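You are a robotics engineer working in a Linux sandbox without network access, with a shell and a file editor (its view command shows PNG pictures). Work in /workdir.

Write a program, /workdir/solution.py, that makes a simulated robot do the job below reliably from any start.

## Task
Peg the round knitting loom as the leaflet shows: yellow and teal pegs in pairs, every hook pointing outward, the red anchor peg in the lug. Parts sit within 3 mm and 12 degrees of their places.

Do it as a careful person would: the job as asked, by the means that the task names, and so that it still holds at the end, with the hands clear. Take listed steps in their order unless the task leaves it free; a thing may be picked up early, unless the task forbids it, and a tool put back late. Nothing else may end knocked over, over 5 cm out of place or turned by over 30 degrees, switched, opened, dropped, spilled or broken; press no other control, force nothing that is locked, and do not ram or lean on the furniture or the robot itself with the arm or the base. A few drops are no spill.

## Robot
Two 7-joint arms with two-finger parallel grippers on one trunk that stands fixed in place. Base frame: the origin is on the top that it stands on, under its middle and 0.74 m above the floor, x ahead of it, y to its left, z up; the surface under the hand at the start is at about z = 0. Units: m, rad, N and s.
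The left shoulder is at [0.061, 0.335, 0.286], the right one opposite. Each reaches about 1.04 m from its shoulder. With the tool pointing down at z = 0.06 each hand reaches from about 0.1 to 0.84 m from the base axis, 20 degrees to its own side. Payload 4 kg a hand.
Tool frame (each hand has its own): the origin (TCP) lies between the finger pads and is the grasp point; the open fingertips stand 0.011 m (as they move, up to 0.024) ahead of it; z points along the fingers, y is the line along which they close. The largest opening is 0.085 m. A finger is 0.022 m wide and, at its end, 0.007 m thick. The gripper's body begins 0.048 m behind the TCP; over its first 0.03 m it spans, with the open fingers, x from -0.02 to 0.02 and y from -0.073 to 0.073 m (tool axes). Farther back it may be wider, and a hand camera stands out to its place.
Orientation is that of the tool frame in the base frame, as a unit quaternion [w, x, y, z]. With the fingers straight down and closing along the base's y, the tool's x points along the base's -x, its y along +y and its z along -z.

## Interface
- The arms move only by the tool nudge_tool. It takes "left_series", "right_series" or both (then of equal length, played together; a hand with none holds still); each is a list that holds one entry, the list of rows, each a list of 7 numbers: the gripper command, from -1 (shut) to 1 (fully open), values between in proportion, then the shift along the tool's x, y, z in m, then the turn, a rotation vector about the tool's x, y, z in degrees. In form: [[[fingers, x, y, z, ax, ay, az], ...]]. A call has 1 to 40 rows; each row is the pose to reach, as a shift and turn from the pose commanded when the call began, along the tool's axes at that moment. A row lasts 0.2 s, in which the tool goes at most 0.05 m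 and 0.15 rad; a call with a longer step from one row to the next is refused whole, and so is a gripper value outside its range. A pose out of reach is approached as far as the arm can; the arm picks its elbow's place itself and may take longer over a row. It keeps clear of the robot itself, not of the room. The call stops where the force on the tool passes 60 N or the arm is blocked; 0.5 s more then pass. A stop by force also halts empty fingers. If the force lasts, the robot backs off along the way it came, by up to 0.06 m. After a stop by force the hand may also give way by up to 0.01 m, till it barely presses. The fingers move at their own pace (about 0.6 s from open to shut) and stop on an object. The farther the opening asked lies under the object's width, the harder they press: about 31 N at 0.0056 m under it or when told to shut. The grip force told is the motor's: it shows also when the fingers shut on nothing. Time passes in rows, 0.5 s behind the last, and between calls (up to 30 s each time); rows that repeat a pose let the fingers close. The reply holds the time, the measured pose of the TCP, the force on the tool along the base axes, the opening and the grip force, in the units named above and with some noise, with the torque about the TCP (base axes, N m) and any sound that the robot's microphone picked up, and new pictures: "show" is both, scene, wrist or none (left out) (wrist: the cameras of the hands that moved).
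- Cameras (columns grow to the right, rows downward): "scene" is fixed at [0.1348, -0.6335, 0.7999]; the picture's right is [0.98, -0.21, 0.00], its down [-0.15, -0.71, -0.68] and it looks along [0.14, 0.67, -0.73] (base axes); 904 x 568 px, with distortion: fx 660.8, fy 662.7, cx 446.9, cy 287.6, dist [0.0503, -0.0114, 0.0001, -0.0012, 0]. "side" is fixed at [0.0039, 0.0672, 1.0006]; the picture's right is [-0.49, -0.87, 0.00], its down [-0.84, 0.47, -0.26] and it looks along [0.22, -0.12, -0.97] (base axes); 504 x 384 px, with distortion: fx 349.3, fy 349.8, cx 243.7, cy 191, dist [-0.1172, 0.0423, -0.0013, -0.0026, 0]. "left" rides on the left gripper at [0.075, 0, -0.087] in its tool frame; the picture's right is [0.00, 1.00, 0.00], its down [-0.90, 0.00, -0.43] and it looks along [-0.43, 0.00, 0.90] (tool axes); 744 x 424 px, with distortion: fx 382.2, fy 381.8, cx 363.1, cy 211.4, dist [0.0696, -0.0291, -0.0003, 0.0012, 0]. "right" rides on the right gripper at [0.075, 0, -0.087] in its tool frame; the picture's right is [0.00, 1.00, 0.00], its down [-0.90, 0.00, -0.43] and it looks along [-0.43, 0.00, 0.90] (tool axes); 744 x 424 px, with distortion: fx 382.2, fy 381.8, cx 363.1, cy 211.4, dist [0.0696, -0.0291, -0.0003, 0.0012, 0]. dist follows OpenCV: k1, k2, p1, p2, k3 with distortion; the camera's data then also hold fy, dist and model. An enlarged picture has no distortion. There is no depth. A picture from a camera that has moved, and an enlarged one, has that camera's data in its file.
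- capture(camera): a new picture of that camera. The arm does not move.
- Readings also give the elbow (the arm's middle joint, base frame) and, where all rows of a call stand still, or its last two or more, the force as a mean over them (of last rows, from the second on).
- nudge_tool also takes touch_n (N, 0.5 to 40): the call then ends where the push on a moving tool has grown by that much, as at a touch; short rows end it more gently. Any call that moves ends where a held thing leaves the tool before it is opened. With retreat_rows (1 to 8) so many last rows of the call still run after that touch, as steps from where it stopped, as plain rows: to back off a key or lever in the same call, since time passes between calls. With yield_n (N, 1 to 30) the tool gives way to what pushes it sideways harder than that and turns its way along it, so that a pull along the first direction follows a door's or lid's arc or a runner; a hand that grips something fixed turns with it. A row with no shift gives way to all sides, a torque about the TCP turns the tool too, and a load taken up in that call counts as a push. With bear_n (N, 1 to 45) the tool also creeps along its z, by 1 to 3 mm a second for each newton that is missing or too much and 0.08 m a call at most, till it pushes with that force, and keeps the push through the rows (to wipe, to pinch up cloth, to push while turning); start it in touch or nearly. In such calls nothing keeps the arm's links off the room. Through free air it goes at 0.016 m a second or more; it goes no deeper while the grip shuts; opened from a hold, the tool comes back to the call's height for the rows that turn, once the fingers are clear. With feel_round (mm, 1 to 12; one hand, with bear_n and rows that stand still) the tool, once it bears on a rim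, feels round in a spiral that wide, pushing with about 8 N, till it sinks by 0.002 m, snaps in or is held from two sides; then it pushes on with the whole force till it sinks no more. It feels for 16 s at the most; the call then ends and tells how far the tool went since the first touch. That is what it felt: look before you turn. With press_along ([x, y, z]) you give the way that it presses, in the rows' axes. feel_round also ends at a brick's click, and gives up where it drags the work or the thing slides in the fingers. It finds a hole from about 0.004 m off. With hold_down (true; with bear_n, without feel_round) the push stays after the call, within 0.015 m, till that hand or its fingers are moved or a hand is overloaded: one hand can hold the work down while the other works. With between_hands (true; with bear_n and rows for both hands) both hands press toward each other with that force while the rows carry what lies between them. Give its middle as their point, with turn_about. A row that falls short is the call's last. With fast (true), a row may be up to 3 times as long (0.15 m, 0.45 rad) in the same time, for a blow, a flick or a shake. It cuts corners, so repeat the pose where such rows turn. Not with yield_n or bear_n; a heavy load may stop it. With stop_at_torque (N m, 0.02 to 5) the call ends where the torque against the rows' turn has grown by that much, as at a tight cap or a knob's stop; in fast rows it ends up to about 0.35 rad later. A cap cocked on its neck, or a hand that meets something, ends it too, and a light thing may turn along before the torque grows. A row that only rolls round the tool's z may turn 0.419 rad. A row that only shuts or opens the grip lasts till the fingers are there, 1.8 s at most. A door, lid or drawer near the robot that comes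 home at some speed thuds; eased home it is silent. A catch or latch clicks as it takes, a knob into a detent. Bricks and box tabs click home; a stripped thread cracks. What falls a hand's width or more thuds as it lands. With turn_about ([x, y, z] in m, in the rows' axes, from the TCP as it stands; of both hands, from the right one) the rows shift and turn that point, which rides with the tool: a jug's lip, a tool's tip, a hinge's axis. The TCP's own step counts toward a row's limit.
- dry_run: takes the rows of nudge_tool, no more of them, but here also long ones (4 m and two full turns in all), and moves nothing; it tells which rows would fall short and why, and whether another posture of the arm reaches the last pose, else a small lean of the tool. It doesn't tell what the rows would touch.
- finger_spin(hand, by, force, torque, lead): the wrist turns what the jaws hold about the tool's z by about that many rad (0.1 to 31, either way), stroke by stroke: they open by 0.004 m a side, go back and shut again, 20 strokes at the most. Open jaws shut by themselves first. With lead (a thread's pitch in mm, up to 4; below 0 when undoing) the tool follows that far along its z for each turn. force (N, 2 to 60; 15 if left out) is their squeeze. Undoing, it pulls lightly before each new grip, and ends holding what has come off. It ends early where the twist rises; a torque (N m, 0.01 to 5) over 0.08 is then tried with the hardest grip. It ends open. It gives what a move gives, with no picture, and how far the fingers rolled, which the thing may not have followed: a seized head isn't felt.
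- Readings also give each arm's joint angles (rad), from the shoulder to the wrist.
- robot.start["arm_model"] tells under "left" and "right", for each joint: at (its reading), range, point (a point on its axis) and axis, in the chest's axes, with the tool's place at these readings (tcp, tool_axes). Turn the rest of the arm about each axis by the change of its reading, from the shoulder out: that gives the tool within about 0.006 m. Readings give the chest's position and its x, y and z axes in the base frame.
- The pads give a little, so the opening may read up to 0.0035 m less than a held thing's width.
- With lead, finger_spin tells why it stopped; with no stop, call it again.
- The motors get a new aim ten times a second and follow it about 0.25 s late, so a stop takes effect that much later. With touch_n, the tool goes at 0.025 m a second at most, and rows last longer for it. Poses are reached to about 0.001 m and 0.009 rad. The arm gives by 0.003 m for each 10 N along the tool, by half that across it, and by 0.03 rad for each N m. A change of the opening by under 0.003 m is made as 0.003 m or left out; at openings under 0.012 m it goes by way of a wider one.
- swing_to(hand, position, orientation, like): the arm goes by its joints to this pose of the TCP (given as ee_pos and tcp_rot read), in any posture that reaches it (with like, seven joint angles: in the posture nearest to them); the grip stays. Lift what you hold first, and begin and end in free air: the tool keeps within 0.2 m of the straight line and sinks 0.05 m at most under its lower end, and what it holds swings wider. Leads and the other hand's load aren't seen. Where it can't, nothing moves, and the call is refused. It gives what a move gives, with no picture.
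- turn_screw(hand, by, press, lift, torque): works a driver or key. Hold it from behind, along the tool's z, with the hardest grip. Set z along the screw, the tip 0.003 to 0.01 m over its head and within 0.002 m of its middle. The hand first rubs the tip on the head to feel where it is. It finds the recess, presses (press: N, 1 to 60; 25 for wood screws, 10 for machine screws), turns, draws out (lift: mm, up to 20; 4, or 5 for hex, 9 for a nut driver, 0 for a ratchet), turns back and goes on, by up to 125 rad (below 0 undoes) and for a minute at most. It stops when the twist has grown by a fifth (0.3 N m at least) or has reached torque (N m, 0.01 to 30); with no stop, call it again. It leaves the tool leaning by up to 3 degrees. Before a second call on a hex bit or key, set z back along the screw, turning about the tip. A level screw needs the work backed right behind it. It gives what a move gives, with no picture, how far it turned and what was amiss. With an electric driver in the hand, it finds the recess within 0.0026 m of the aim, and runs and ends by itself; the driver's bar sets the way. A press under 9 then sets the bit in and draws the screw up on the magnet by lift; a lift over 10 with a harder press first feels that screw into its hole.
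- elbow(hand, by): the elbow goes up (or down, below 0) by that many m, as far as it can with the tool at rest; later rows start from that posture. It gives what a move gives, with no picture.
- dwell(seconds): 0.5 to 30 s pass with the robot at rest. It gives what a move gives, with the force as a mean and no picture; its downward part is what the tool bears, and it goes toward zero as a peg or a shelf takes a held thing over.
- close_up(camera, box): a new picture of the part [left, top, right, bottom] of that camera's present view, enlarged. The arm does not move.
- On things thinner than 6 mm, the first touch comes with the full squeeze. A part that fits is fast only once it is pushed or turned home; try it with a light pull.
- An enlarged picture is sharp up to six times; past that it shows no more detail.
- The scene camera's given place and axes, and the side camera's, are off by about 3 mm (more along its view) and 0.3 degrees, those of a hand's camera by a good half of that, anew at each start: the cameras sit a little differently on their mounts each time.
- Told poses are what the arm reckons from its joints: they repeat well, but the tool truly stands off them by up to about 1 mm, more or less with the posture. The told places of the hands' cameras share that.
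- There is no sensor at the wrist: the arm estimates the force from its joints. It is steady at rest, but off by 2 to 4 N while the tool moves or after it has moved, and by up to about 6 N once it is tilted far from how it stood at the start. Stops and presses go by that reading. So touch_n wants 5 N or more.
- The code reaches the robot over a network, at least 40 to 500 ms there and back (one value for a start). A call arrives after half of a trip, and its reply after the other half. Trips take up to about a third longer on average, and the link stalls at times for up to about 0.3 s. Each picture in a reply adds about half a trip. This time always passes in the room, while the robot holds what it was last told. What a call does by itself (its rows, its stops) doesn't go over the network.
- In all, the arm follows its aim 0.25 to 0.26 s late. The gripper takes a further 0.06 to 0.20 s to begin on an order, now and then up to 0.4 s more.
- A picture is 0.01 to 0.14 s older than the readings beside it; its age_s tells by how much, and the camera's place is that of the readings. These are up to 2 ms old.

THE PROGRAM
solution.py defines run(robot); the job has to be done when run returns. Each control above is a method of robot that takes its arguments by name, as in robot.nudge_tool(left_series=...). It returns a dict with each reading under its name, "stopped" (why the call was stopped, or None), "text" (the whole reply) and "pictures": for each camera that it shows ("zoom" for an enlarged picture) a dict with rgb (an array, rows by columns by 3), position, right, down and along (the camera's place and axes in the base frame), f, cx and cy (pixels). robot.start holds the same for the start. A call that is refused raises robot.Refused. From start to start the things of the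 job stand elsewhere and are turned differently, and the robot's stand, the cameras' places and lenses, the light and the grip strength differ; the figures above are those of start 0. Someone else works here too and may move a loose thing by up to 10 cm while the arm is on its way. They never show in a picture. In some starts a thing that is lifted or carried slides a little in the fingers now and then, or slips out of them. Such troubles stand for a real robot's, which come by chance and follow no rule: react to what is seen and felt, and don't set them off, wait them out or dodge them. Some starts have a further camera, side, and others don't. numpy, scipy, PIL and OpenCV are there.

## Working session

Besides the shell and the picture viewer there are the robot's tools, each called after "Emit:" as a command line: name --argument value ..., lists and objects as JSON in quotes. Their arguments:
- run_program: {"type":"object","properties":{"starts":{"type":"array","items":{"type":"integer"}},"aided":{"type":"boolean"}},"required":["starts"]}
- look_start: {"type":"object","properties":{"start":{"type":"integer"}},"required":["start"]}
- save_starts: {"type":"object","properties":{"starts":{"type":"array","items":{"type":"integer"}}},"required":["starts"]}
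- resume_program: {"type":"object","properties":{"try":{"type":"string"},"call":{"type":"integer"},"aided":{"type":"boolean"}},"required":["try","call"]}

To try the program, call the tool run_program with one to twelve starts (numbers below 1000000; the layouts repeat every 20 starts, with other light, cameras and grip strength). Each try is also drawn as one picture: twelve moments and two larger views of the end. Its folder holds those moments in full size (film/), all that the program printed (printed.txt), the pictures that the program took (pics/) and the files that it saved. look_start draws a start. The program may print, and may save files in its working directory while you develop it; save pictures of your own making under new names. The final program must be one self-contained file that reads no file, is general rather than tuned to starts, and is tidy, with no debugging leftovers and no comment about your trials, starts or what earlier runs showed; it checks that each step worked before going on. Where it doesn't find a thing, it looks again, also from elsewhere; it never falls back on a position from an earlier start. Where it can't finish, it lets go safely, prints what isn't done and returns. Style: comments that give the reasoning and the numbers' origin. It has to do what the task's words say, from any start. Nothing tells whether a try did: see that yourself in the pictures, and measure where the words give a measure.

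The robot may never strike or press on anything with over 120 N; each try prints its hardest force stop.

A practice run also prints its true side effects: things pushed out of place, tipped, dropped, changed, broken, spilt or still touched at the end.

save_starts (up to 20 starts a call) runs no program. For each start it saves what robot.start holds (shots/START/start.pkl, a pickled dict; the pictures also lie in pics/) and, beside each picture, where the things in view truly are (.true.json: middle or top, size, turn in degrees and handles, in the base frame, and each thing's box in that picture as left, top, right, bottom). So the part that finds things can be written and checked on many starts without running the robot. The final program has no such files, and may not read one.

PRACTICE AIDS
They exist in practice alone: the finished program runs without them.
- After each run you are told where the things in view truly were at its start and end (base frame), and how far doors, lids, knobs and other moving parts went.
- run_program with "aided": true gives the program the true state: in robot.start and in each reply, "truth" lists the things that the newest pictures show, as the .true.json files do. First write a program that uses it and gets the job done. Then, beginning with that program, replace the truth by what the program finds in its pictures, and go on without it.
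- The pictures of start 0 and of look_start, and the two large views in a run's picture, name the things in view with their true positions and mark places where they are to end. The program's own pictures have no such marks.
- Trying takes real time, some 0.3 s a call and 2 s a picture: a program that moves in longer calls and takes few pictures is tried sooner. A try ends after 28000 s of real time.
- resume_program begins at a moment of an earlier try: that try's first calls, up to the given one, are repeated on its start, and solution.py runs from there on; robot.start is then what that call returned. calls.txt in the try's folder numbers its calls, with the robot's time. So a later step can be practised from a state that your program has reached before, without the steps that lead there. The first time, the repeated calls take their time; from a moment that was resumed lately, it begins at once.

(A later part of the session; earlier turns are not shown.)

Emit:
run_program --starts '[12,13,14]' --aided true

```text
start 12: the program ran to its end; ended at 1320 s after 620 calls; force stops 0; side effects: none; picture: runs/012_start12/film.png
truly, at the start (base frame, m): loom peg middle [0.24, -0.25, 0.042], turned -90.0 degrees; loom peg middle [0.24, 0.145, 0.042], turned -90.0 degrees; loom peg middle [0.31, 0.145, 0.042], turned -90.0 degrees; loom peg middle [0.31, -0.205, 0.042], turned -90.0 degrees; loom peg middle [0.31, 0.235, 0.042], turned -90.0 degrees; loom peg middle [0.31, -0.25, 0.042], turned -90.0 degrees; loom peg middle [0.24, 0.19, 0.042], turned -90.0 degrees; loom peg middle [0.24, -0.205, 0.042], turned -90.0 degrees; loom peg middle [0.31, -0.295, 0.042], turned -90.0 degrees; loom peg middle [0.24, 0.235, 0.042], turned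 -90.0 degrees; loom peg middle [0.24, -0.295, 0.042], turned -90.0 degrees; loom peg middle [0.31, 0.19, 0.042], turned -90.0 degrees; anchor peg middle [0.434, -0.034, 0.03], turned 6.0 degrees; knitting loom leaflet middle [0.635, -0.03, 0.133], turned -90.0 degrees; loom project board middle [0.357, -0.03, 0.014], turned -90.0 degrees; loom ring middle [0.298, -0.03, 0.02], turned -90.0 degrees
truly, at the end (base frame, m): loom peg middle [0.265, -0.077, 0.046], turned -45.0 degrees; loom peg middle [0.329, 0.034, 0.046], turned 165.0 degrees; loom peg middle [0.359, 0.017, 0.046], turned 135.0 degrees; loom peg middle [0.329, -0.094, 0.046], turned 14.0 degrees; loom peg middle [0.376, -0.047, 0.046], turned 75.0 degrees; loom peg middle [0.359, -0.077, 0.046], turned 45.0 degrees; loom peg middle [0.265, 0.017, 0.046], turned -136.0 degrees; loom peg middle [0.295, -0.094, 0.046], turned -17.0 degrees; loom peg middle [0.295, 0.034, 0.046], turned -165.0 degrees; loom peg middle [0.333, -0.011, 0.015], turned -133.0 degrees; loom peg middle [0.376, -0.013, 0.046], turned 105.0 degrees; loom peg middle [0.248, -0.013, 0.046], turned -105.0 degrees; anchor peg middle [0.22, -0.03, 0.038], turned 91.0 degrees; red jumper middle [0.183, -0.699, 0.028], its own corners (two of the hem, then the upper outer ends) [[0.192, -0.606, 0.005], [0.235, -0.811, 0.002], [0.172, -0.72, 0.001], [0.16, -0.707, 0.001]], the middle of its top edge [0.255, -0.724, 0.002], 15% lying open
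laid down
Setback: stopped in row 18 (left hand): the held thing left the tool; the comma
Not done: 1 yellow not set.

start 13: the program ran to its end; ended at 1328 s after 565 calls; force stops 0; side effects: none; picture: runs/012_start13/film.png
truly, at the start (base frame, m): loom peg middle [0.19, -0.25, 0.042], turned -90.0 degrees; loom peg middle [0.19, 0.145, 0.042], turned -90.0 degrees; loom peg middle [0.26, 0.145, 0.042], turned -90.0 degrees; loom peg middle [0.26, -0.205, 0.042], turned -90.0 degrees; loom peg middle [0.26, 0.235, 0.042], turned -90.0 degrees; loom peg middle [0.26, -0.25, 0.042], turned -90.0 degrees; loom peg middle [0.19, 0.19, 0.042], turned -90.0 degrees; loom peg middle [0.19, -0.205, 0.042], turned -90.0 degrees; loom peg middle [0.26, -0.295, 0.042], turned -90.0 degrees; loom peg middle [0.19, 0.235, 0.042], turned -90.0 degrees; loom peg middle [0.19, -0.295, 0.042], turned -90.0 degrees; loom peg middle [0.26, 0.19, 0.042], turned -90.0 degrees; anchor peg middle [0.379, -0.005, 0.03], turned -18.0 degrees; knitting loom leaflet middle [0.585, -0.03, 0.133], turned -90.0 degrees; loom project board middle [0.307, -0.03, 0.014], turned -90.0 degrees; loom ring middle [0.248, -0.03, 0.02], turned -90.0 degrees
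truly, at the end (base frame, m): loom peg middle [0.279, 0.034, 0.046], turned 169.0 degrees; loom peg middle [0.245, 0.034, 0.046], turned -165.0 degrees; loom peg middle [0.25, 0.058, 0.017], turned 85.0 degrees; loom peg middle [0.245, -0.094, 0.046], turned -16.0 degrees; loom peg middle [0.326, -0.047, 0.046], turned 75.0 degrees; loom peg middle [0.309, -0.077, 0.046], turned 46.0 degrees; loom peg middle [0.22, 0.078, 0.014], turned 114.0 degrees; loom peg middle [0.279, -0.094, 0.046], turned 16.0 degrees; loom peg middle [0.215, -0.077, 0.046], turned -44.0 degrees; loom peg middle [0.198, -0.047, 0.046], turned -75.0 degrees; loom peg middle [0.215, 0.017, 0.046], turned -135.0 degrees; loom peg middle [0.326, -0.013, 0.046], turned 105.0 degrees; anchor peg middle [0.17, -0.03, 0.038], turned -88.0 degrees; red jumper middle [0.133, -0.699, 0.028], its own corners (two of the hem, then the upper outer ends) [[0.142, -0.606, 0.005], [0.186, -0.811, 0.002], [0.123, -0.72, 0.001], [0.111, -0.707, 0.001]], the middle of its top edge [0.205, -0.724, 0.002], 15% lying open
Setback: stopped in row 7 (right hand): the held thing left the tool; the comma
laid down
Not done: 2 teal not set.

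start 14: the program ran to its end; ended at 1204 s after 521 calls; force stops 0; side effects: none; picture: runs/012_start14/film.png
truly, at the start (base frame, m): loom peg middle [0.19, -0.15, 0.042], turned -90.0 degrees; loom peg middle [0.19, 0.245, 0.042], turned -90.0 degrees; loom peg middle [0.26, 0.245, 0.042], turned -90.0 degrees; loom peg middle [0.26, -0.105, 0.042], turned -90.0 degrees; loom peg middle [0.26, 0.335, 0.042], turned -90.0 degrees; loom peg middle [0.26, -0.15, 0.042], turned -90.0 degrees; loom peg middle [0.19, 0.29, 0.042], turned -90.0 degrees; loom peg middle [0.19, -0.105, 0.042], turned -90.0 degrees; loom peg middle [0.26, -0.195, 0.042], turned -90.0 degrees; loom peg middle [0.19, 0.335, 0.042], turned -90.0 degrees; loom peg middle [0.19, -0.195, 0.042], turned -90.0 degrees; loom peg middle [0.26, 0.29, 0.042], turned -90.0 degrees; anchor peg middle [0.372, 0.106, 0.03], turned -165.0 degrees; knitting loom leaflet middle [0.585, 0.07, 0.133], turned -90.0 degrees; loom ring middle [0.248, 0.07, 0.02], turned -90.0 degrees; loom project board middle [0.307, 0.07, 0.014], turned -90.0 degrees
truly, at the end (base frame, m): loom peg middle [0.243, 0.079, 0.015], turned -88.0 degrees; loom peg middle [0.198, 0.053, 0.046], turned -75.0 degrees; loom peg middle [0.215, 0.117, 0.046], turned -135.0 degrees; loom peg middle [0.326, 0.087, 0.046], turned 106.0 degrees; loom peg middle [0.279, 0.134, 0.046], turned 165.0 degrees; loom peg middle [0.245, 0.134, 0.046], turned -165.0 degrees; loom peg middle [0.198, 0.087, 0.046], turned -105.0 degrees; loom peg middle [0.309, 0.117, 0.046], turned 135.0 degrees; loom peg middle [0.215, 0.023, 0.046], turned -46.0 degrees; loom peg middle [0.309, 0.023, 0.046], turned 45.0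 degrees; loom peg middle [0.245, 0.006, 0.046], turned -16.0 degrees; loom peg middle [0.264, 0.041, 0.015], turned 86.0 degrees; anchor peg middle [0.372, 0.106, 0.03], turned -165.0 degrees; red jumper middle [0.133, -0.599, 0.028], its own corners (two of the hem, then the upper outer ends) [[0.142, -0.506, 0.005], [0.185, -0.711, 0.002], [0.122, -0.62, 0.001], [0.11, -0.607, 0.001]], the middle of its top edge [0.205, -0.624, 0.002], 15% lying open; loom ring middle [0.248, 0.07, 0.02], turned -90.0 degrees; loom project board middle [0.307, 0.07, 0.014], turned -90.0 degrees
Setback: the fingers met something on their way to a yellow peg
Not done: 1 yellow, 1 teal, 1 red not set.
```

```bash
cd /workdir; cat > dev/tr.sh <<'EOF'
#!/bin/sh
# trouble lines of a run
grep -E "^##|False|stray|Error|plan.*90, " runs/$1/notes.txt | sed 's/array//g; s/[][(),]//g; s/  */ /g; s/Setback: //; s/; the commanded.*//; s/ False / /' | tr -d "'" | cut -c1-${2:-90} | tr '\n' '|' | sed 's/|##/\n##/g'; echo
EOF
for s in 12 13 14; do dev/tr.sh 012_start$s; echo; done
```

```text
 stray 432. -30. 21. 434. -33.5 29.5 0 2.4s
## injected drop| stray 356. -238. 21. 348. -236.8 23.2 105 1.6s|plan 6.8s right yellow 348. -236.8 23.2 grip 19.4 1.6 22. 90 -21 seat t=131
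## injected drop| stray 364. 238. 21. 354.3 237.3 16. 89 1.5s|plan 7.0s left yellow 354.3 237.3 16. grip 1.9 19.4 16. 90 56 seat t=232
## injected drop| stray 328. -162. 21. 316.5 -166.6 14.8 89 1.5s|plan 8.4s right yellow 316.5 -166.6 14.8 grip 1.4 -19.5 52. 90 -117 seat t=355
## laid down| stray 454. -328. 21. 445. -328.1 15.1 89 1.6s|plan 5.4s right yellow 445. -328.1 15.1 grip 1. -19.5 16. 90 -116 seat t=404
## injected drop| stray 288. 224. 21. 282.1 222.5 26.4 64 1.4s
## stopped in row 18 left hand: the held thing left the tool| stray 384. 110. 21. 377.4 117.3 16.2 88 1.8s|plan 8.0s left yellow 377.4 117.3 16.2 grip -10.8 16.3 16. 90 120 seat t=573
## injected drop| stray 202. -54. 21. 194.9 -56.5 14.2 106 1.5s|plan 5.1s left yellow 194.9 -56.5 14.2 grip 13.2 16.3 28. 90 -119 seat t=644
## injected drop| stray 316. 0. 21. 319. -1. 27.2 111 1.6s|plan 5.6s left yellow 319. -1. 27.2 grip 18.8 5.3 28. 90 -11 seat t=727
## injected drop| stray 342. -16. 21. 335. -9.9 14.3 102 1.2s
## injected drop| stray 376. 212. 21. 378.2 203.5 16.3 88 1.6s|plan 6.5s left teal 378.2 203.5 16.3 grip -9.5 -17.1 16. 90 -149 seat t=891
## stopped in row 4 left hand: the arm was blocked upper arm on something outside
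## injected drop| stray 286. -242. 21. 281.3 -239.2 24. 62 1.5s
## Not done: 1 yellow not set.|

 stray 380. -16. 21. 380.3 -5.7 30. 0 2.3s
## injected drop| stray 250. -152. 21. 270.8 -152.9 15.2 87 1.6s|plan 8.6s right yellow 270.8 -152.9 15.2 grip -10.8 -16.2 52. 90 57 seat t=140
## stopped in row 7 right hand: the held thing left the tool| stray 284. -156. 21. 260.6 -146.2 16.5 81 1.5s|plan 7.7s left yellow 260.6 -146.2 16.5 grip -21. -0.4 16. 90 -6 seat t=189
## injected drop| stray 270. -132. 21. 247.2 -135. 14.5 87 1.4s
## laid down| stray 420. -332. 21. 395.1 -330.7 15.1 88 1.4s|plan 5.0s right yellow 395.1 -330.7 15.1 grip 21. -0.1 16. 90 -28 seat t=383
## injected drop| stray 256. -32. 21. 265.7 -13.1 15.3 88 1.5s|plan 8.3s left yellow 265.7 -13.1 15.3 grip 16.6 -10.3 28. 90 -39 seat t=460
## injected drop| stray 294. 100. 21. 288.7 104.1 15.3 88 1.8s|plan 8.0s left yellow 288.7 104.1 15.3 grip -11.8 17.4 22. 90 66 seat t=622
## injected drop| stray 232. 96. 21. 217.6 81.7 15.6 88 1.5s|plan 7.2s left yellow 217.6 81.7 15.6 grip -10.6 -16.3 16. 90 111 seat t=733
## injected drop| stray 272. -138. 21. 276.9 -131.1 15. 90 1.4s|plan 7.0s right teal 276.9 -131.1 15. grip 1.2 -19.5 28. 90 107 seat t=839
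## injected drop| stray 236. 68. 21. 226. 67.3 14.5 88 1.4s
## injected drop| stray 262. 60. 21. 221. 76.8 15.4 87 1.0s
## injected drop| stray 292. -156. 21. 289.1 -157.6 15.4 89 1.7s|plan 7.8s right teal 289.1 -157.6 15.4 grip 16.6 -10.2 22. 90 -66 seat t=1077
## Not done: 2 teal not set.|

 stray 374. 94. 21. 372.1 105.9 29.5 0 2.3s
## injected drop| stray 206. 314. 21. 218.6 312.1 37.2 0 2.2s
## injected drop| stray 270. 84. 21. 266.8 85.3 14.9 89 1.6s|plan 8.2s left yellow 266.8 85.3 14.9 grip 2.6 20.8 16. 90 -111 seat t=211
## injected drop| stray 222. 74. 21. 225.7 72.9 29.3 119 1.3s|plan 5.0s left yellow 225.7 72.9 29.3 grip -0.3 -21. 16. 90 77 seat t=289
## injected drop| stray 222. -166. 21. 234.9 -163.1 27. 115 1.7s|plan 4.6s left yellow 234.9 -163.1 27. grip 2.1 -20.9 16. 90 100 seat t=414
## injected drop| stray 320. -90. 21. 312.3 -69.5 24.9 59 1.5s
## injected drop| stray 390. 42. 21. 394.7 45.2 15.4 90 1.7s|plan 6.9s left yellow 394.7 45.2 15.4 grip 2.3 19.4 16. 90 -110 seat t=590
## injected drop| stray 226. 92. 21. 245.4 88.2 15.5 88 1.4s|plan 7.6s left yellow 245.4 88.2 15.5 grip 20.9 1.5 52. 90 -174 seat t=663
## the fingers met something on their way to a yellow peg| stray 252. 88. 21. 245.5 88. 15.3 88 1.5s|plan 7.8s left yellow 245.5 88. 15.3 grip 20.9 1.5 52. 90 -176 seat t=715
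## the fingers met something on their way to a yellow peg| stray 256. 78. 21. 244.2 79.9 15.3 89 1.3s
## injected drop| stray 276. 200. 21. 285.7 202.9 14.9 89 1.4s|plan 7.4s left teal 285.7 202.9 14.9 grip 2.3 20.9 10. 90 55 seat t=844
## injected drop| stray 276. 44. 21. 264.1 43.6 15. 88 1.4s
## Not done: 1 yellow 1 teal 1 red not set.|
```

```bash
cd /workdir && ls && wc -l src/*.py && cat src/a_head.py
```

```text
__pycache__
dev
pics
runs
shots
solution.py
src
start0
  310 src/a_head.py
  338 src/b_vision.py
  168 src/c_hand.py
  574 src/d_job.py
 1390 total
"""Peg the round knitting loom: six yellow pegs, six teal pegs, then the red anchor peg.

Everything is found with the two hand cameras. The parts' shapes are known, so a pose is measured
by fitting a shape's outline to the edges in a picture. A peg is taken by its head, measured in
the fingers in the same picture as its socket, and let go only once it is felt and seen to be home.
A peg that has fallen is lifted by its shaft and handed, head first, to the other hand.

Poses are 4 x 4 matrices in the base frame. Lengths are in m unless they are scaled by MM, and
angles are in degrees unless they are joint angles.
"""
import contextlib
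import itertools

import cv2
import numpy as np
from numpy.linalg import inv, norm
from scipy import ndimage
from scipy.optimize import linear_sum_assignment
from scipy.spatial.transform import Rotation

MM = 1e-3
X, Y, Z = np.eye(3)


class Setback(Exception):
    """A step did not work. The message says what was seen or felt."""


# ---------------------------------------------------------------------------------------- geometry

def pose(rotation=np.eye(3), position=(0, 0, 0)):
    T = np.eye(4)
    T[:3, :3], T[:3, 3] = rotation, position
    return T


def shift(vector):
    return pose(position=vector)


def turn(vector):
    """The pose that turns by a rotation vector."""
    return pose(Rotation.from_rotvec(vector, degrees=True).as_matrix())


def turn_of(T):
    return Rotation.from_matrix(T[:3, :3]).as_rotvec(degrees=True)


def apply(T, points):
    return points @ T[:3, :3].T + T[:3, 3]


def heading(vector):
    return np.degrees(np.arctan2(vector[1], vector[0]))


def tilt(T):
    return np.degrees(np.arccos(np.clip(T[2, 2], -1, 1)))


def upright(position, yaw):
    return shift(position) @ turn(Z * yaw)


def frame(axis, side):
    """The rotation that has its z along `axis` and its x as near to `side` as that allows."""
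    axis, across = axis / norm(axis), np.cross(axis, side) / norm(np.cross(axis, side))
    return pose(np.c_[np.cross(across, axis), across, axis])


def pointing_down(azimuth, lean):
    """A tool that points down, with its camera on the side `azimuth` and leaning toward it."""
    return turn(Z * azimuth) @ turn(Y * lean) @ turn(X * 180)


def ramp(value, low, high):
    return np.clip((value - low) / (high - low), 0, 1)


def circle(radius, count=32):
    angles = np.arange(count) * 2 * np.pi / count
    return radius * np.c_[np.cos(angles), np.sin(angles)]


def rectangle(half_x, half_y):
    return np.array([[1, 1], [-1, 1], [-1, -1], [1, -1]]) * [half_x, half_y]


def layers(*sections):
    """The points of flat sections, each given as (xy, z) in mm."""
    return np.vstack([np.c_[xy, np.full(len(xy), z)] for xy, z in sections]) * MM


# ----------------------------------------------------------------------------------------- the kit
# All sizes were measured on the parts themselves, in enlarged pictures from several sides.

class Hull:
    """A convex piece's outline in a picture: points 0.7 mm apart, and their outward normals there."""

    def __init__(self, view, T, piece):
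        uv = view.project(apply(T, piece))
        order = cv2.convexHull(uv.astype(np.float32), returnPoints=False).ravel()
        order = np.r_[order, order[0]]
        sides = np.diff(uv[order], axis=0)
        way = np.r_[0, np.cumsum(norm(sides, axis=1))]
        at = np.arange(0.01, way[-1], 0.7 * MM * view.scale(T))
        self.outward = sides[:, ::-1] * [1, -1] / norm(sides, axis=1)[:, None]
        self.offsets = (self.outward * uv[order[1:]]).sum(1)
        self.points = np.c_[tuple(np.interp(at, way, column) for column in piece[order].T)]
        self.normals = self.outward[np.searchsorted(way, at) - 1]

    def distance(self, uv):
        """How many pixels these points lie outside the outline; below 0 inside it."""
        return (uv @ self.outward.T - self.offsets).max(1)


class PegShape:
    """A peg as three convex pieces: tenon, shaft and head.

    Its frame lies at the tenon's tip, with z along the shaft and x across the tenon's thin side,
    which is the way that a hook points.
    """
    TENON = 14 * MM

    def __init__(self, *head):
        self.pieces = [layers((rectangle(1.5, 3.2), 0), (rectangle(2.8, 4.5), 1.3),
                              (rectangle(2.8, 4.5), 15)),
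                       layers((circle(5.95), 14), (circle(5.95), head[0][1] + 1)),
                       layers(*head)]
        self.top, self.length = layers(head[-1]), head[-1][1] * MM
        self.width = 2 * self.pieces[2][:, 1].max()
        shaft = layers(*[(circle(6, 12), z) for z in np.arange(14, head[0][1], 3)])
        self.surface = np.vstack([self.pieces[0], shaft, self.pieces[2]])

    def outline(self, view, T, sunk):
        """Points on the peg's visible edges (in its frame), and their outward normals in the picture.

        These are the silhouette and the near border of the top face, which tells the hook's way and
        the peg's slant. A peg that is `sunk` in a socket shows no tenon.
        """
        *hulls, top = (Hull(view, T, piece) for piece in self.pieces[sunk:] + [self.top])
        edges = []
        for hull in hulls:
            uv = view.project(apply(T, hull.points))
            shown = np.all([other.distance(uv) > 1 for other in hulls if other is not hull], axis=0)
            edges.append((hull.points[shown], hull.normals[shown]))
        if apply(inv(T), view.camera[:3, 3])[2] > self.length + 20 * MM:
            inside = hulls[-1].distance(view.project(apply(T, top.points))) < -MM * view.scale(T)
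            edges.append((top.points[inside], top.normals[inside]))
        return [np.vstack(part) for part in zip(*edges)]


HOOK = np.array([[11.65, 0.6], [10.95, 1.5], [3.15, 6.45], [1.75, 6.65], [-3.05, 6.2],
                 [-4.5, 5.5], [-7.55, 0.8]])
HOOK = np.vstack([HOOK, HOOK * [1, -1]])
LOOM_PEG = PegShape((HOOK, 53.2), (HOOK, 57.4), (HOOK * 0.94, 58))
ANCHOR_PEG = PegShape((circle(5.95), 32.9), (circle(9.47), 36.1), (circle(9.47), 40.15),
                      (circle(7.75), 42))

# The leaflet's steps 2, 3 and 4, in their order.
SHAPES = {"yellow": LOOM_PEG, "teal": LOOM_PEG, "red": ANCHOR_PEG}

# The ring's frame lies in the middle of its top face, with the lug on -x. The leaflet's view from
# above shows, anticlockwise from the lug, two yellow pegs and two teal ones, three times over.
# Each place is the pose of a peg that is home, with its hook outward.
SOCKETS = [(("yellow", "teal")[k // 2 % 2],
            turn(Z * (195 + 30 * k)) @ shift([64 * MM, 0, -PegShape.TENON])) for k in range(12)]
SOCKETS.append(("red", turn(Z * 180) @ shift([92 * MM, 0, -PegShape.TENON])))

# Heights over the table: the board's mat, the racks' tops and the ring's top.
MAT, RACK_TOP, RING_TOP = 9 * MM, 27 * MM, 31 * MM
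RING_OUTER, RING_INNER = 78, 50
# The board has two racks of three sockets on either side of the ring.
RACK_SOCKETS = [shift([x * MM, side * y * MM, RACK_TOP - RING_TOP - PegShape.TENON])
                for x in (0, -70) for y in (175, 220, 265) for side in (1, -1)]


class RingShape:
    """The ring's edges: both borders of the chamfers on its two rims and round its sockets."""

    def __init__(self):
        points, downhill = [], []
        for radius, z, sense in ((RING_OUTER - 2, 0, 1), (RING_OUTER, -2, 1),
                                 (RING_INNER + 2, 0, -1), (RING_INNER, -2, -1)):
            points.append(layers((circle(radius, 120), z)))
            downhill.append(layers((circle(sense / MM, 120), 0)))
        walls = [([s, t], [-s, 0]) for s in (-1, 1) for t in (-0.6, -0.2, 0.2, 0.6)]
        walls += [([t, s], [0, -s]) for s in (-1, 1) for t in (-0.5, 0, 0.5)]
        spots, inward = np.array(walls).transpose(1, 0, 2)
        for (_, socket), (chamfer, z) in itertools.product(SOCKETS, ((1.35, 14), (0, 12.5))):
            points.append(apply(socket, layers((spots * [3.02, 4.7] - inward * chamfer, z))))
            downhill.append(layers((inward / MM, 0)) @ socket[:3, :3].T)
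        self.points, self.downhill = np.vstack(points), np.vstack(downhill)

    def outline(self, view, T, sunk):
        """The edge points that can be seen, and the edges' normals in the picture."""
        sight = apply(inv(T), view.camera[:3, 3]) - self.points
        # The chamfers slope at about 45 degrees, so their lower borders hide from flatter views.
        shown = (self.points[:, 2] > -MM) | ((sight * self.downhill).sum(1) > -0.6 * sight[:, 2])
        points, along = self.points[shown], np.cross(Z, self.downhill[shown])
        side = view.project(apply(T, points + along * MM)) - view.project(apply(T, points))
        return points, side[:, ::-1] * [1, -1] / norm(side, axis=1)[:, None]


RING = RingShape()


def furniture():
    """Points, 3 mm apart, on all that stands still, in the ring's frame: what the hands must miss."""
    def slab(x, y, half_x, half_y):
        xs, ys = (np.linspace(-half, half, int(half / 1.5) + 1) for half in (half_x, half_y))
        return np.array(list(itertools.product(x + xs, y + ys)))

    ring = [circle(radius, 160) for radius in np.linspace(RING_INNER, RING_OUTER, 10)]
    lug, board, holder = slab(-92, 0, 14, 14), slab(45, 0, 160, 410), slab(70, -175, 13, 18)
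    racks = [slab(x, y, 13, 66) for x in (0, -70) for y in (-220, 220)]
    posts = [circle(6.5, 12) + middle for middle in rectangle(43, 74.5)]
    parts = [(board, MAT / MM)]
    for blocks, top in ((ring + [lug], RING_TOP), (racks + posts + [holder], RACK_TOP)):
        parts += itertools.product(blocks, top / MM - np.array([0, 6, 12]))
    # The leaflet leans back on its stand, behind the board.
    across = np.arange(-230, 231, 10)
    parts += [(np.c_[np.full(len(across), 222 + 0.7 * z), across], z) for z in range(0, 275, 10)]
    return layers(*parts) - Z * RING_TOP


FURNITURE = furniture()


class Peg:
    """A peg's pose, whether its tenon is sunk in a socket, and the tries made with this grip."""

    def __init__(self, colour, T, sunk=False):
        self.colour, self.shape, self.pose, self.sunk = colour, SHAPES[colour], T, sunk
        self.tries = 0

    @property
    def middle(self):
        return apply(self.pose, Z * self.shape.length / 2)

    @property
    def surface(self):
        return apply(self.pose, self.shape.surface)


# ---------------------------------------------------------------------------------------- the hand

# The hand camera in the tool frame, as the robot's description gives it.
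CAMERA_SLANT = 25.5
MOUNT = shift([0.075, 0, -0.087]) @ turn(Y * -CAMERA_SLANT) @ turn(Z * 90)
FINGERTIP = 24 * MM


def hand_boxes(opening):
    """The hand as boxes (low corner, high corner) in the tool frame, measured in pictures of it.

    The first six are the fingers, whose tips draw back by 13 mm as they open fully.
    """
    gap, back = opening / 2 / MM, 13 * (opening / 0.085) ** 2
    finger = np.array([[[-11, gap, -14], [11, gap + 7, 24]],            # pad
                       [[-7.5, gap, -14], [7.5, gap + 13.5, 18]],       # the pad's back
                       [[-14, gap, -32], [14, gap + 34, -11]]])         # links
    finger[:, :, 2] -= back
    body = [[[-20, -70, -78], [20, 70, -32]],        # knuckles
            [[-55, -43, -330], [43, 43, -78]],       # housing and wrist
            [[0, -16, -118], [100, 16, -78]],        # camera
            [[0, -48, -165], [80, 48, -135]]]        # the wrist's vision module
    return np.vstack([finger, np.sort(finger * [1, -1, 1], axis=1), body]) * MM


def corners(box):
    return np.array(list(itertools.product(*box.T)))


def clearance(tool, opening, points):
    """The room between the hand at this pose and the nearest of the points, up to 10 mm."""
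    local = apply(inv(tool), points)
    local = local[(np.abs(local[:, :2]) < 0.11).all(1) & (local[:, 2] < FINGERTIP + 10 * MM)]
    return min(np.maximum(low - local, local - high).max(1).min(initial=10 * MM)
               for low, high in hand_boxes(opening))


def head_grips(shape):
    """(dislike, tool pose in the peg's frame) for the grips on the two sides of a peg's head.

    The camera is best on the side away from the hook: it then rides over the middle of the ring.
    Leaning toward it lets it see the tenon well, and lets an arm reach close to its own base.
    """
    return [(0.01 * rise + 0.003 * (25 - lean),
             shift(Z * (shape.length + rise * MM)) @ pointing_down(azimuth, lean))
            for azimuth in (180, 0) for rise in (0, 5, 10) for lean in (25, 12, 0)]


def lying_grips(peg):
    """(dislike, tool pose in the peg's frame) for the grips on a lying peg from above.

    The fingertips pass the axis by a few mm only, since the mat lies just 6 mm under it. Plumb
    grips on the shaft's lower end are best: they leave the head free for the other hand.
    """
    level = inv(pose(peg.pose[:3, :3])) @ frame(peg.pose[:3, 2], -Z)
    length, grips = peg.shape.length / MM, []
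    for along, flip, past, pitch, roll in itertools.product(
            np.arange(10, length - 5, 6), (0, 180), (4.5, 3), range(-40, 41, 20), range(-30, 31, 15)):
        dislike = abs(along - length + 42) / 30 + (pitch ** 2 + roll ** 2) / 2000 + (4.5 - past) / 10
        grips.append((dislike, shift(Z * along * MM) @ level @ turn(Z * roll) @ turn(Y * (90 + pitch))
                      @ turn(Z * flip) @ shift(Z * (past * MM - FINGERTIP))))
    return grips
```

```bash
cd /workdir && cat src/b_vision.py
```

```text
# ---------------------------------------------------------------------------------------- pictures

# Pictures are flattened onto a map of the table: cells of 2 mm, rows along y, columns along x.
CELL, MAP_CORNER, MAP_SIZE = 2 * MM, np.array([0.0, -0.7]), (350, 700)


class View:
    """An enlarged picture from a hand's camera; such pictures have no distortion."""

    def __init__(self, hand, picture):
        self.hand, self.tool = hand, hand.pose
        self.f, self.centre = picture["f"], np.array([picture["cx"], picture["cy"]])
        self.rgb = picture["rgb"].astype(np.float32) / 255
        self.colours = colour_maps(self.rgb)
        self.open = self.past_fingers(hand)

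    @property
    def camera(self):
        return self.tool @ self.hand.mount

    def project(self, points):
        local = apply(inv(self.camera), points)
        return self.centre + self.f * local[..., :2] / np.maximum(local[..., 2:], 0.01)

    def scale(self, T):
        """Pixels per m at the pose T."""
        return self.f / max((inv(self.camera) @ T)[2, 3], 0.05)

    def blank(self, mask, points):
        hull = cv2.convexHull(np.round(self.project(points)).astype(np.int32))
        cv2.fillConvexPoly(mask, hull, 0)

    def past_fingers(self, hand):
        """The part of the picture that a hand's fingers leave open."""
        mask = np.ones(self.rgb.shape[:2], np.uint8)
        for box in hand_boxes(hand.width)[:6]:
            self.blank(mask, apply(hand.pose, corners(box)))
        return mask

    def without(self, pegs):
        """The part of the picture that neither the fingers nor these pegs cover."""
        mask = self.open.copy()
        for peg in pegs:
            for piece in peg.shape.pieces[peg.sunk:]:
                # Widened by 2 mm, for the error of a pose that was measured from elsewhere.
                self.blank(mask, np.vstack([apply(peg.pose, piece) + step * 2 * MM
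                                            for step in (X, -X, Y, -Y, Z)]))
        return mask

    def flatten(self, image, height):
        """The image as it falls on the map, for things at that height."""
        lens = np.array([[self.f, 0, self.centre[0]], [0, self.f, self.centre[1]], [0, 0, 1]])
        cells = np.array([[CELL, 0, MAP_CORNER[0]], [0, CELL, MAP_CORNER[1]],
                          [0, 0, height], [0, 0, 1]])
        return cv2.warpPerspective(image.astype(np.float32), lens @ inv(self.camera)[:3] @ cells,
                                   MAP_SIZE, flags=cv2.INTER_LINEAR | cv2.WARP_INVERSE_MAP)

    def edges(self, uv, normals, reach, colour, least):
        """The edges within `reach` pixels along each normal: their offsets and strengths (0 to 1).

        With a colour, an edge counts as far as that colour lies inside it and not outside, but
        by `least` in any case.
        """
        offsets = np.arange(-reach - 4, reach + 4.01, 0.5)
        line = uv[:, None] + offsets[:, None] * normals[:, None]
        across = (normals[:, ::-1] * [1, -1])[:, None]

        def profile(image):
            return np.mean([cv2.remap(image, (line + k * across).astype(np.float32), None,
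                                      cv2.INTER_LINEAR, borderMode=cv2.BORDER_REPLICATE)
                            for k in (-1, 0, 1)], axis=0)

        rgb = profile(self.rgb)
        slope = norm(ndimage.gaussian_filter1d(rgb, 1.8, axis=1, order=1), axis=2)
        before, after = np.roll(slope, 1, 1), np.roll(slope, -1, 1)
        peak = (slope > before) & (slope >= after) & (np.abs(offsets) <= reach)
        # Contrast is taken relative to the brightness, so that shade and sun count alike.
        strength = peak * ramp(slope / (rgb.max(2) + 0.15), 0.006, 0.04)
        if colour:
            share = profile(self.colours[colour])
            fall = np.roll(share, 6, 1) - np.roll(share, -6, 1)
            strength *= np.maximum(ramp(fall, -0.02, 0.5), least)
        # A parabola through the three samples round a peak places it between them.
        return offsets + (before - after) / np.minimum(before - 2 * slope + after, -1e-9) / 4, strength


def colour_maps(rgb):
    """How surely (0 to 1) each pixel shows a peg of each colour, or the blue mat.

    Measured hues: red -5 to 8, ring 14 to 29, racks and table from 27, yellow 36 to 50, teal 150
    to 185 (down to 90 where it mirrors wood) and mat 200 to 218. Yellow differs from wood in
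    (G - B) / R: 0.5 against 0.3 at most.
    """
    smooth = cv2.GaussianBlur(rgb, (0, 0), 0.8)
    hue, saturation, value = cv2.split(cv2.cvtColor(smooth, cv2.COLOR_RGB2HSV))
    lit = ramp(value, 0.05, 0.12)

    def near(middle, full, none):
        return lit * ramp(np.abs((hue - middle + 180) % 360 - 180), none, full)

    yellowness = (smooth[..., 1] - smooth[..., 2]) / (value + 0.01)
    return {"yellow": near(50, 18, 24) * ramp(yellowness, 0.27, 0.42),
            "teal": near(138, 50, 60) * ramp(saturation, 0.12, 0.3),
            "red": near(-10, 18, 24) * ramp(saturation, 0.2, 0.4),
            "mat": near(215, 20, 30) * ramp(saturation, 0.04, 0.12)}


def fit(views, shape, start, spread, colour=None, sunk=False, pivot=0.0, masks=None):
    """Move a shape from the pose `start` until its outline lies on the edges in the views.

    `spread` tells how far off the start may be: mm along and degrees about the shape's own axes,
    at the point `pivot` up its z. Every outline point is drawn to the edges near it, and "near"
    shrinks step by step to a quarter of a millimetre, which sheds the false ones. Returns the
    pose, and the share of the outline that found an edge.
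    """
    def posed(state):
        step = state * spread
        return start @ shift(step[:3] * MM + Z * pivot) @ turn(step[3:]) @ shift(-Z * pivot)

    masks = masks or [view.open for view in views]
    state, support = np.zeros(6), 0.0
    widest = max(max(spread[:3]), 0.5 * max(spread[3:5]), 0.15 * spread[5])
    for near in np.r_[np.geomspace(widest, 0.25, 7), 0.25]:
        T, nudged = posed(state), [posed(state + 0.01 * unit) for unit in np.eye(6)]
        rates, pulls, weights = [], [], []
        for view, mask in zip(views, masks):
            points, normals = shape.outline(view, T, sunk)
            uv = view.project(apply(T, points))
            seen = ndimage.map_coordinates(mask, uv.T[::-1], order=0) > 0
            if not seen.any():
                continue
            points, normals, uv = points[seen], normals[seen], uv[seen]
            per_mm = view.scale(T) * MM
            width = max(near * per_mm, 0.6)
            # A peg's flat top is glossy, and may show the grey of the hand instead of its colour.
            least = 0.6 * (points[:, 2:] > shape.length - 2 * MM) if colour else 0
            offsets, strength = view.edges(uv, normals, int(3 * width) + 1, colour, least)
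            strength = strength * np.exp(-0.5 * (offsets / width) ** 2)
            total = strength.sum(1)
            pulls.append((strength * offsets).sum(1) / (total + 1e-6) / width)
            weights.append(total / (total + 0.2))
            rates.append(np.c_[tuple(((view.project(apply(N, points)) - uv) * normals).sum(1)
                                     for N in nudged)] / 0.01 / width)
        if sum(map(len, weights)) < 30:
            return start, 0.0
        rate, pull, weight = map(np.concatenate, (rates, pulls, weights))
        support = ramp(weight, 0, 0.6).mean()
        state += np.linalg.solve(rate.T * weight @ rate + np.eye(6), rate.T * weight @ pull - state)
    return posed(state), support


def colour_on_map(views, masks, colour, heights):
    """For each cell of the map, the mean of a colour over these heights and how often it was seen."""
    total, seen = 0, 0
    for view, mask in zip(views, masks):
        for height in heights:
            total = total + view.flatten(view.colours[colour] * mask, height)
            seen = seen + view.flatten(mask, height)
    return total / np.maximum(seen, 0.5 * len(heights)), seen / len(heights)


def peaks(score, least, apart):
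    """The places (x, y) of the map's highest scores, best first."""
    score, found = score.copy(), []
    while score.max() > least:
        cell = cv2.minMaxLoc(score)[3]
        found.append(MAP_CORNER + CELL * np.array(cell))
        cv2.circle(score, cell, round(apart / CELL), 0, -1)
    return found


def band_mean(image, inner, outer):
    """The mean of the map over a ring of these radii (mm) round each cell."""
    cells = np.arange(-50, 51) * CELL / MM
    radius = np.hypot(*np.meshgrid(cells, cells))
    kernel = ((radius >= inner) & (radius <= outer)).astype(np.float32)
    return cv2.filter2D(image, -1, kernel / kernel.sum())


def best(fits):
    return max(fits, key=lambda result: result[1])


def spot_ring(views):
    """Where the mat shows a ring-shaped gap: mat in the middle and all round, none between."""
    mat, seen = colour_on_map(views, [view.open for view in views], "mat", [RING_TOP])
    other = np.minimum(seen, 1) * (1 - mat)
    score = band_mean(mat, 0, 45) * band_mean(other, 53, 76) * band_mean(mat, 83, 95)
    return [np.r_[xy, RING_TOP] for xy in peaks(score, 0.3, 0.1)]


def measure_ring(views, middle, pegs):
    """The ring's pose as each of the close views has it, or None if they don't show it."""
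    rings = []
    for view in views:
        # The twelve sockets give the yaw but for a multiple of 30 degrees.
        masks = [view.without(pegs)]
        ring, _ = best(fit([view], RING, upright(middle, yaw), [4, 4, 2, 0.05, 0.05, 4], masks=masks)
                       for yaw in range(-15, 15, 5))
        ring, support = fit([view], RING, ring, [2, 2, 2, 0.05, 0.05, 1], masks=masks)
        if support < 0.55:
            return None
        yaw = heading((inv(rings[0]) @ ring)[:, 0]) if rings else 0
        rings.append(ring @ turn(Z * -30 * round(yaw / 30)))

    def lug_score(yaw):
        """The lug settles the rest: no mat just inside its border, and a dark hole in its middle."""
        score = 0
        for view, ring in zip(views, rings):
            def mean(image, radius):
                uv = view.project(apply(ring @ turn(Z * yaw) @ SOCKETS[-1][1], layers((circle(radius), 14))))
                return ndimage.map_coordinates(image.astype(np.float32), uv.T[::-1], order=0).mean()
            grey = view.rgb.max(2)
            score += (mean(view.open, 10) * (1 - mean(view.colours["mat"], 10))
                      * (1 - mean(grey, 1.5) / (mean(grey, 10) + 0.01)))
        return score

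    yaw = max(range(0, 360, 30), key=lug_score)
    return [ring @ turn(Z * yaw) for ring in rings] if lug_score(yaw) > 0.15 else None


def within_kit(ring, xy):
    """Whether a place is on or beside the board, and short of the leaflet with its coloured drawings."""
    x, y, _ = apply(inv(ring), np.r_[xy, 0])
    return -0.25 < x < 0.21 and abs(y) < 0.52


def spot_racked(views, colour, ring):
    """The loom pegs of this colour that stand in the racks, the surest first."""
    heights = RACK_TOP + np.arange(4, 45, 5) * MM
    score = band_mean(colour_on_map(views, [view.open for view in views], colour, heights)[0], 0, 5)
    found = []
    for xy in peaks(score, 0.4, 0.025):
        if within_kit(ring, xy) and ground(ring, xy) > MAT + MM:
            # The racks' sockets take a tenon two ways only: along the ring's x or against it.
            starts = [upright(np.r_[xy, RACK_TOP - PegShape.TENON], heading(sense * ring[:, 0]))
                      for sense in (1, -1)]
            T, support = best(fit(views, LOOM_PEG, start, [2, 2, 0.1, 0.1, 0.1, 1], colour, sunk=True)
                              for start in starts)
            if support > 0.45:
                found.append(Peg(colour, T, sunk=True))
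    return found


def ground(ring, xy):
    """The height of what stands still at a place."""
    points = apply(ring, FURNITURE)
    return points[norm(points[:, :2] - xy, axis=1) < 3 * MM, 2].max(initial=0)


def spot_strays(view, colour, ring, known):
    """Rough places of patches of this colour that no known peg explains."""
    height = MAT + 12 * MM
    patch = view.flatten(view.colours[colour] * view.without(known), height)
    # A peg fills a disc of 5 mm radius, but never most of one of 30 mm, as a cloth would.
    score = band_mean(patch, 0, 5) * (band_mean(patch, 0, 30) < 0.55)
    places = []
    for xy in peaks(score * (0.5 + band_mean(patch, 0, 20)), 0.3, 0.06):
        if within_kit(ring, xy):
            places.append(np.r_[xy, height])
    return places


def measure_stray(views, colour, guess, ring, known):
    """The pose of a peg that may stand, lean or lie, from close views all round; or None."""
    shape = SHAPES[colour]
    masks = [view.without(known) for view in views]
    blurred = [cv2.GaussianBlur(view.colours[colour] * mask, (0, 0), 4 * MM * view.scale(shift(guess)))
               for view, mask in zip(views, masks)]

    def share(points):
        return sum(ndimage.map_coordinates(image, np.moveaxis(view.project(points), -1, 0)[::-1], order=0)
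                   for view, image in zip(views, blurred)) * (points[..., 2] > 0)

    # The peg's axis is the one stretch of its length that lies deep in its colour in every view.
    middles = np.mgrid[-50:51:2.5, -50:51:2.5, 4:60:2.5].reshape(3, -1).T * MM + guess * [1, 1, 0]
    middles = middles[np.argsort(-share(middles))[:500]]
    axes = np.array([(turn(Z * azimuth) @ turn(Y * slope))[:3, 2]
                     for slope in range(10, 91, 10) for azimuth in range(0, 360, 10)])
    stretch = axes[:, None] * np.linspace(-0.45, 0.45, 7)[:, None] * shape.length
    score = share(middles[:, None, None] + stretch).mean(2)
    which, way = np.unravel_index(score.argmax(), score.shape)
    middle, axis = middles[which], axes[way]

    found = []
    for sense, roll in itertools.product((1, -1), range(0, 360, 45)):
        start = shift(middle) @ frame(sense * axis, Z) @ turn(Z * roll) @ shift(-Z * shape.length / 2)
        T, support = fit(views, shape, start, [3, 3, 5, 8, 8, 20], colour, False, shape.length / 2, masks)
        found.append((Peg(colour, T), support))
    if axis[2] > 0.85:
        # A peg that stands is known to be plumb and on the ground or in a socket, which is surer.
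        top = ground(ring, middle[:2])
        sunk = bool(top > MAT + MM)
        for yaw in range(0, 360, 30):
            start = upright(np.r_[middle[:2], top - sunk * shape.TENON], yaw)
            T, support = fit(views, shape, start, [3, 3, 0.5, 0.2, 0.2, 15], colour, sunk, masks=masks)
            found.append((Peg(colour, T, sunk), support + 0.08))
    peg = best(found)[0]
    return peg if remeasure(views, peg, masks) > 0.5 else None


def remeasure(views, peg, masks=None):
    """Bring a peg's pose up to date from views of where it should be. Returns the fit's support."""
    spread = [2, 2, 0.3, 0.5, 0.5, 5] if tilt(peg.pose) < 3 else [1.5, 1.5, 1.5, 2, 2, 8]
    # A tenon goes into a socket either way round, so the hook is checked too.
    same, turned = (fit(views, peg.shape, peg.pose @ turn(Z * yaw), spread, peg.colour, peg.sunk,
                        peg.shape.length / 2, masks) for yaw in (0, 180))
    peg.pose, support = turned if turned[1] > same[1] + 0.05 and peg.shape is LOOM_PEG else same
    return support


def measure_held(view, hand, sunk=False):
    """The pose, in its tool frame, of the peg that a hand holds, and the fit's support.

    The peg can slide and turn between the pads, so the fit also starts from where that may have
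    brought it.
    """
    held, tool = hand.held, hand.pose
    # A hand's own camera looks in between the pads, and nothing hides the peg from it.
    masks = [np.ones_like(view.open) if view.hand is hand else view.open & view.past_fingers(hand)]
    pivot = np.clip(-held.pose[:3, 3] @ held.pose[:3, 2], 0, held.shape.length)

    def attempt(x, z, pitch, roll):
        start = tool @ shift([x * MM, 0, z * MM]) @ turn(Y * pitch) @ held.pose @ turn(Z * roll)
        return fit([view], held.shape, start, [2, 2, 2, 3, 3, 8], held.colour, sunk, pivot, masks)

    slides = list(itertools.product((-5, 0, 5), (-5, 0, 5, 10), (-12, 0, 12), [0]))
    slides += [(0, 0, 0, roll) for roll in (-60, -30, 30, 60, 90)]
    far = list(itertools.product((-10, 0, 10), (-5, 5, 15), (-40, -25, 25, 40), [0]))
    T, support = attempt(0, 0, 0, 0)
    for starts, enough in ((slides, 0.93), (far, 0.75)):
        if support < enough:
            slid = best(attempt(*start) for start in starts)
            if slid[1] > support + 0.04:
                T, support = slid
    return inv(tool) @ T, support
```

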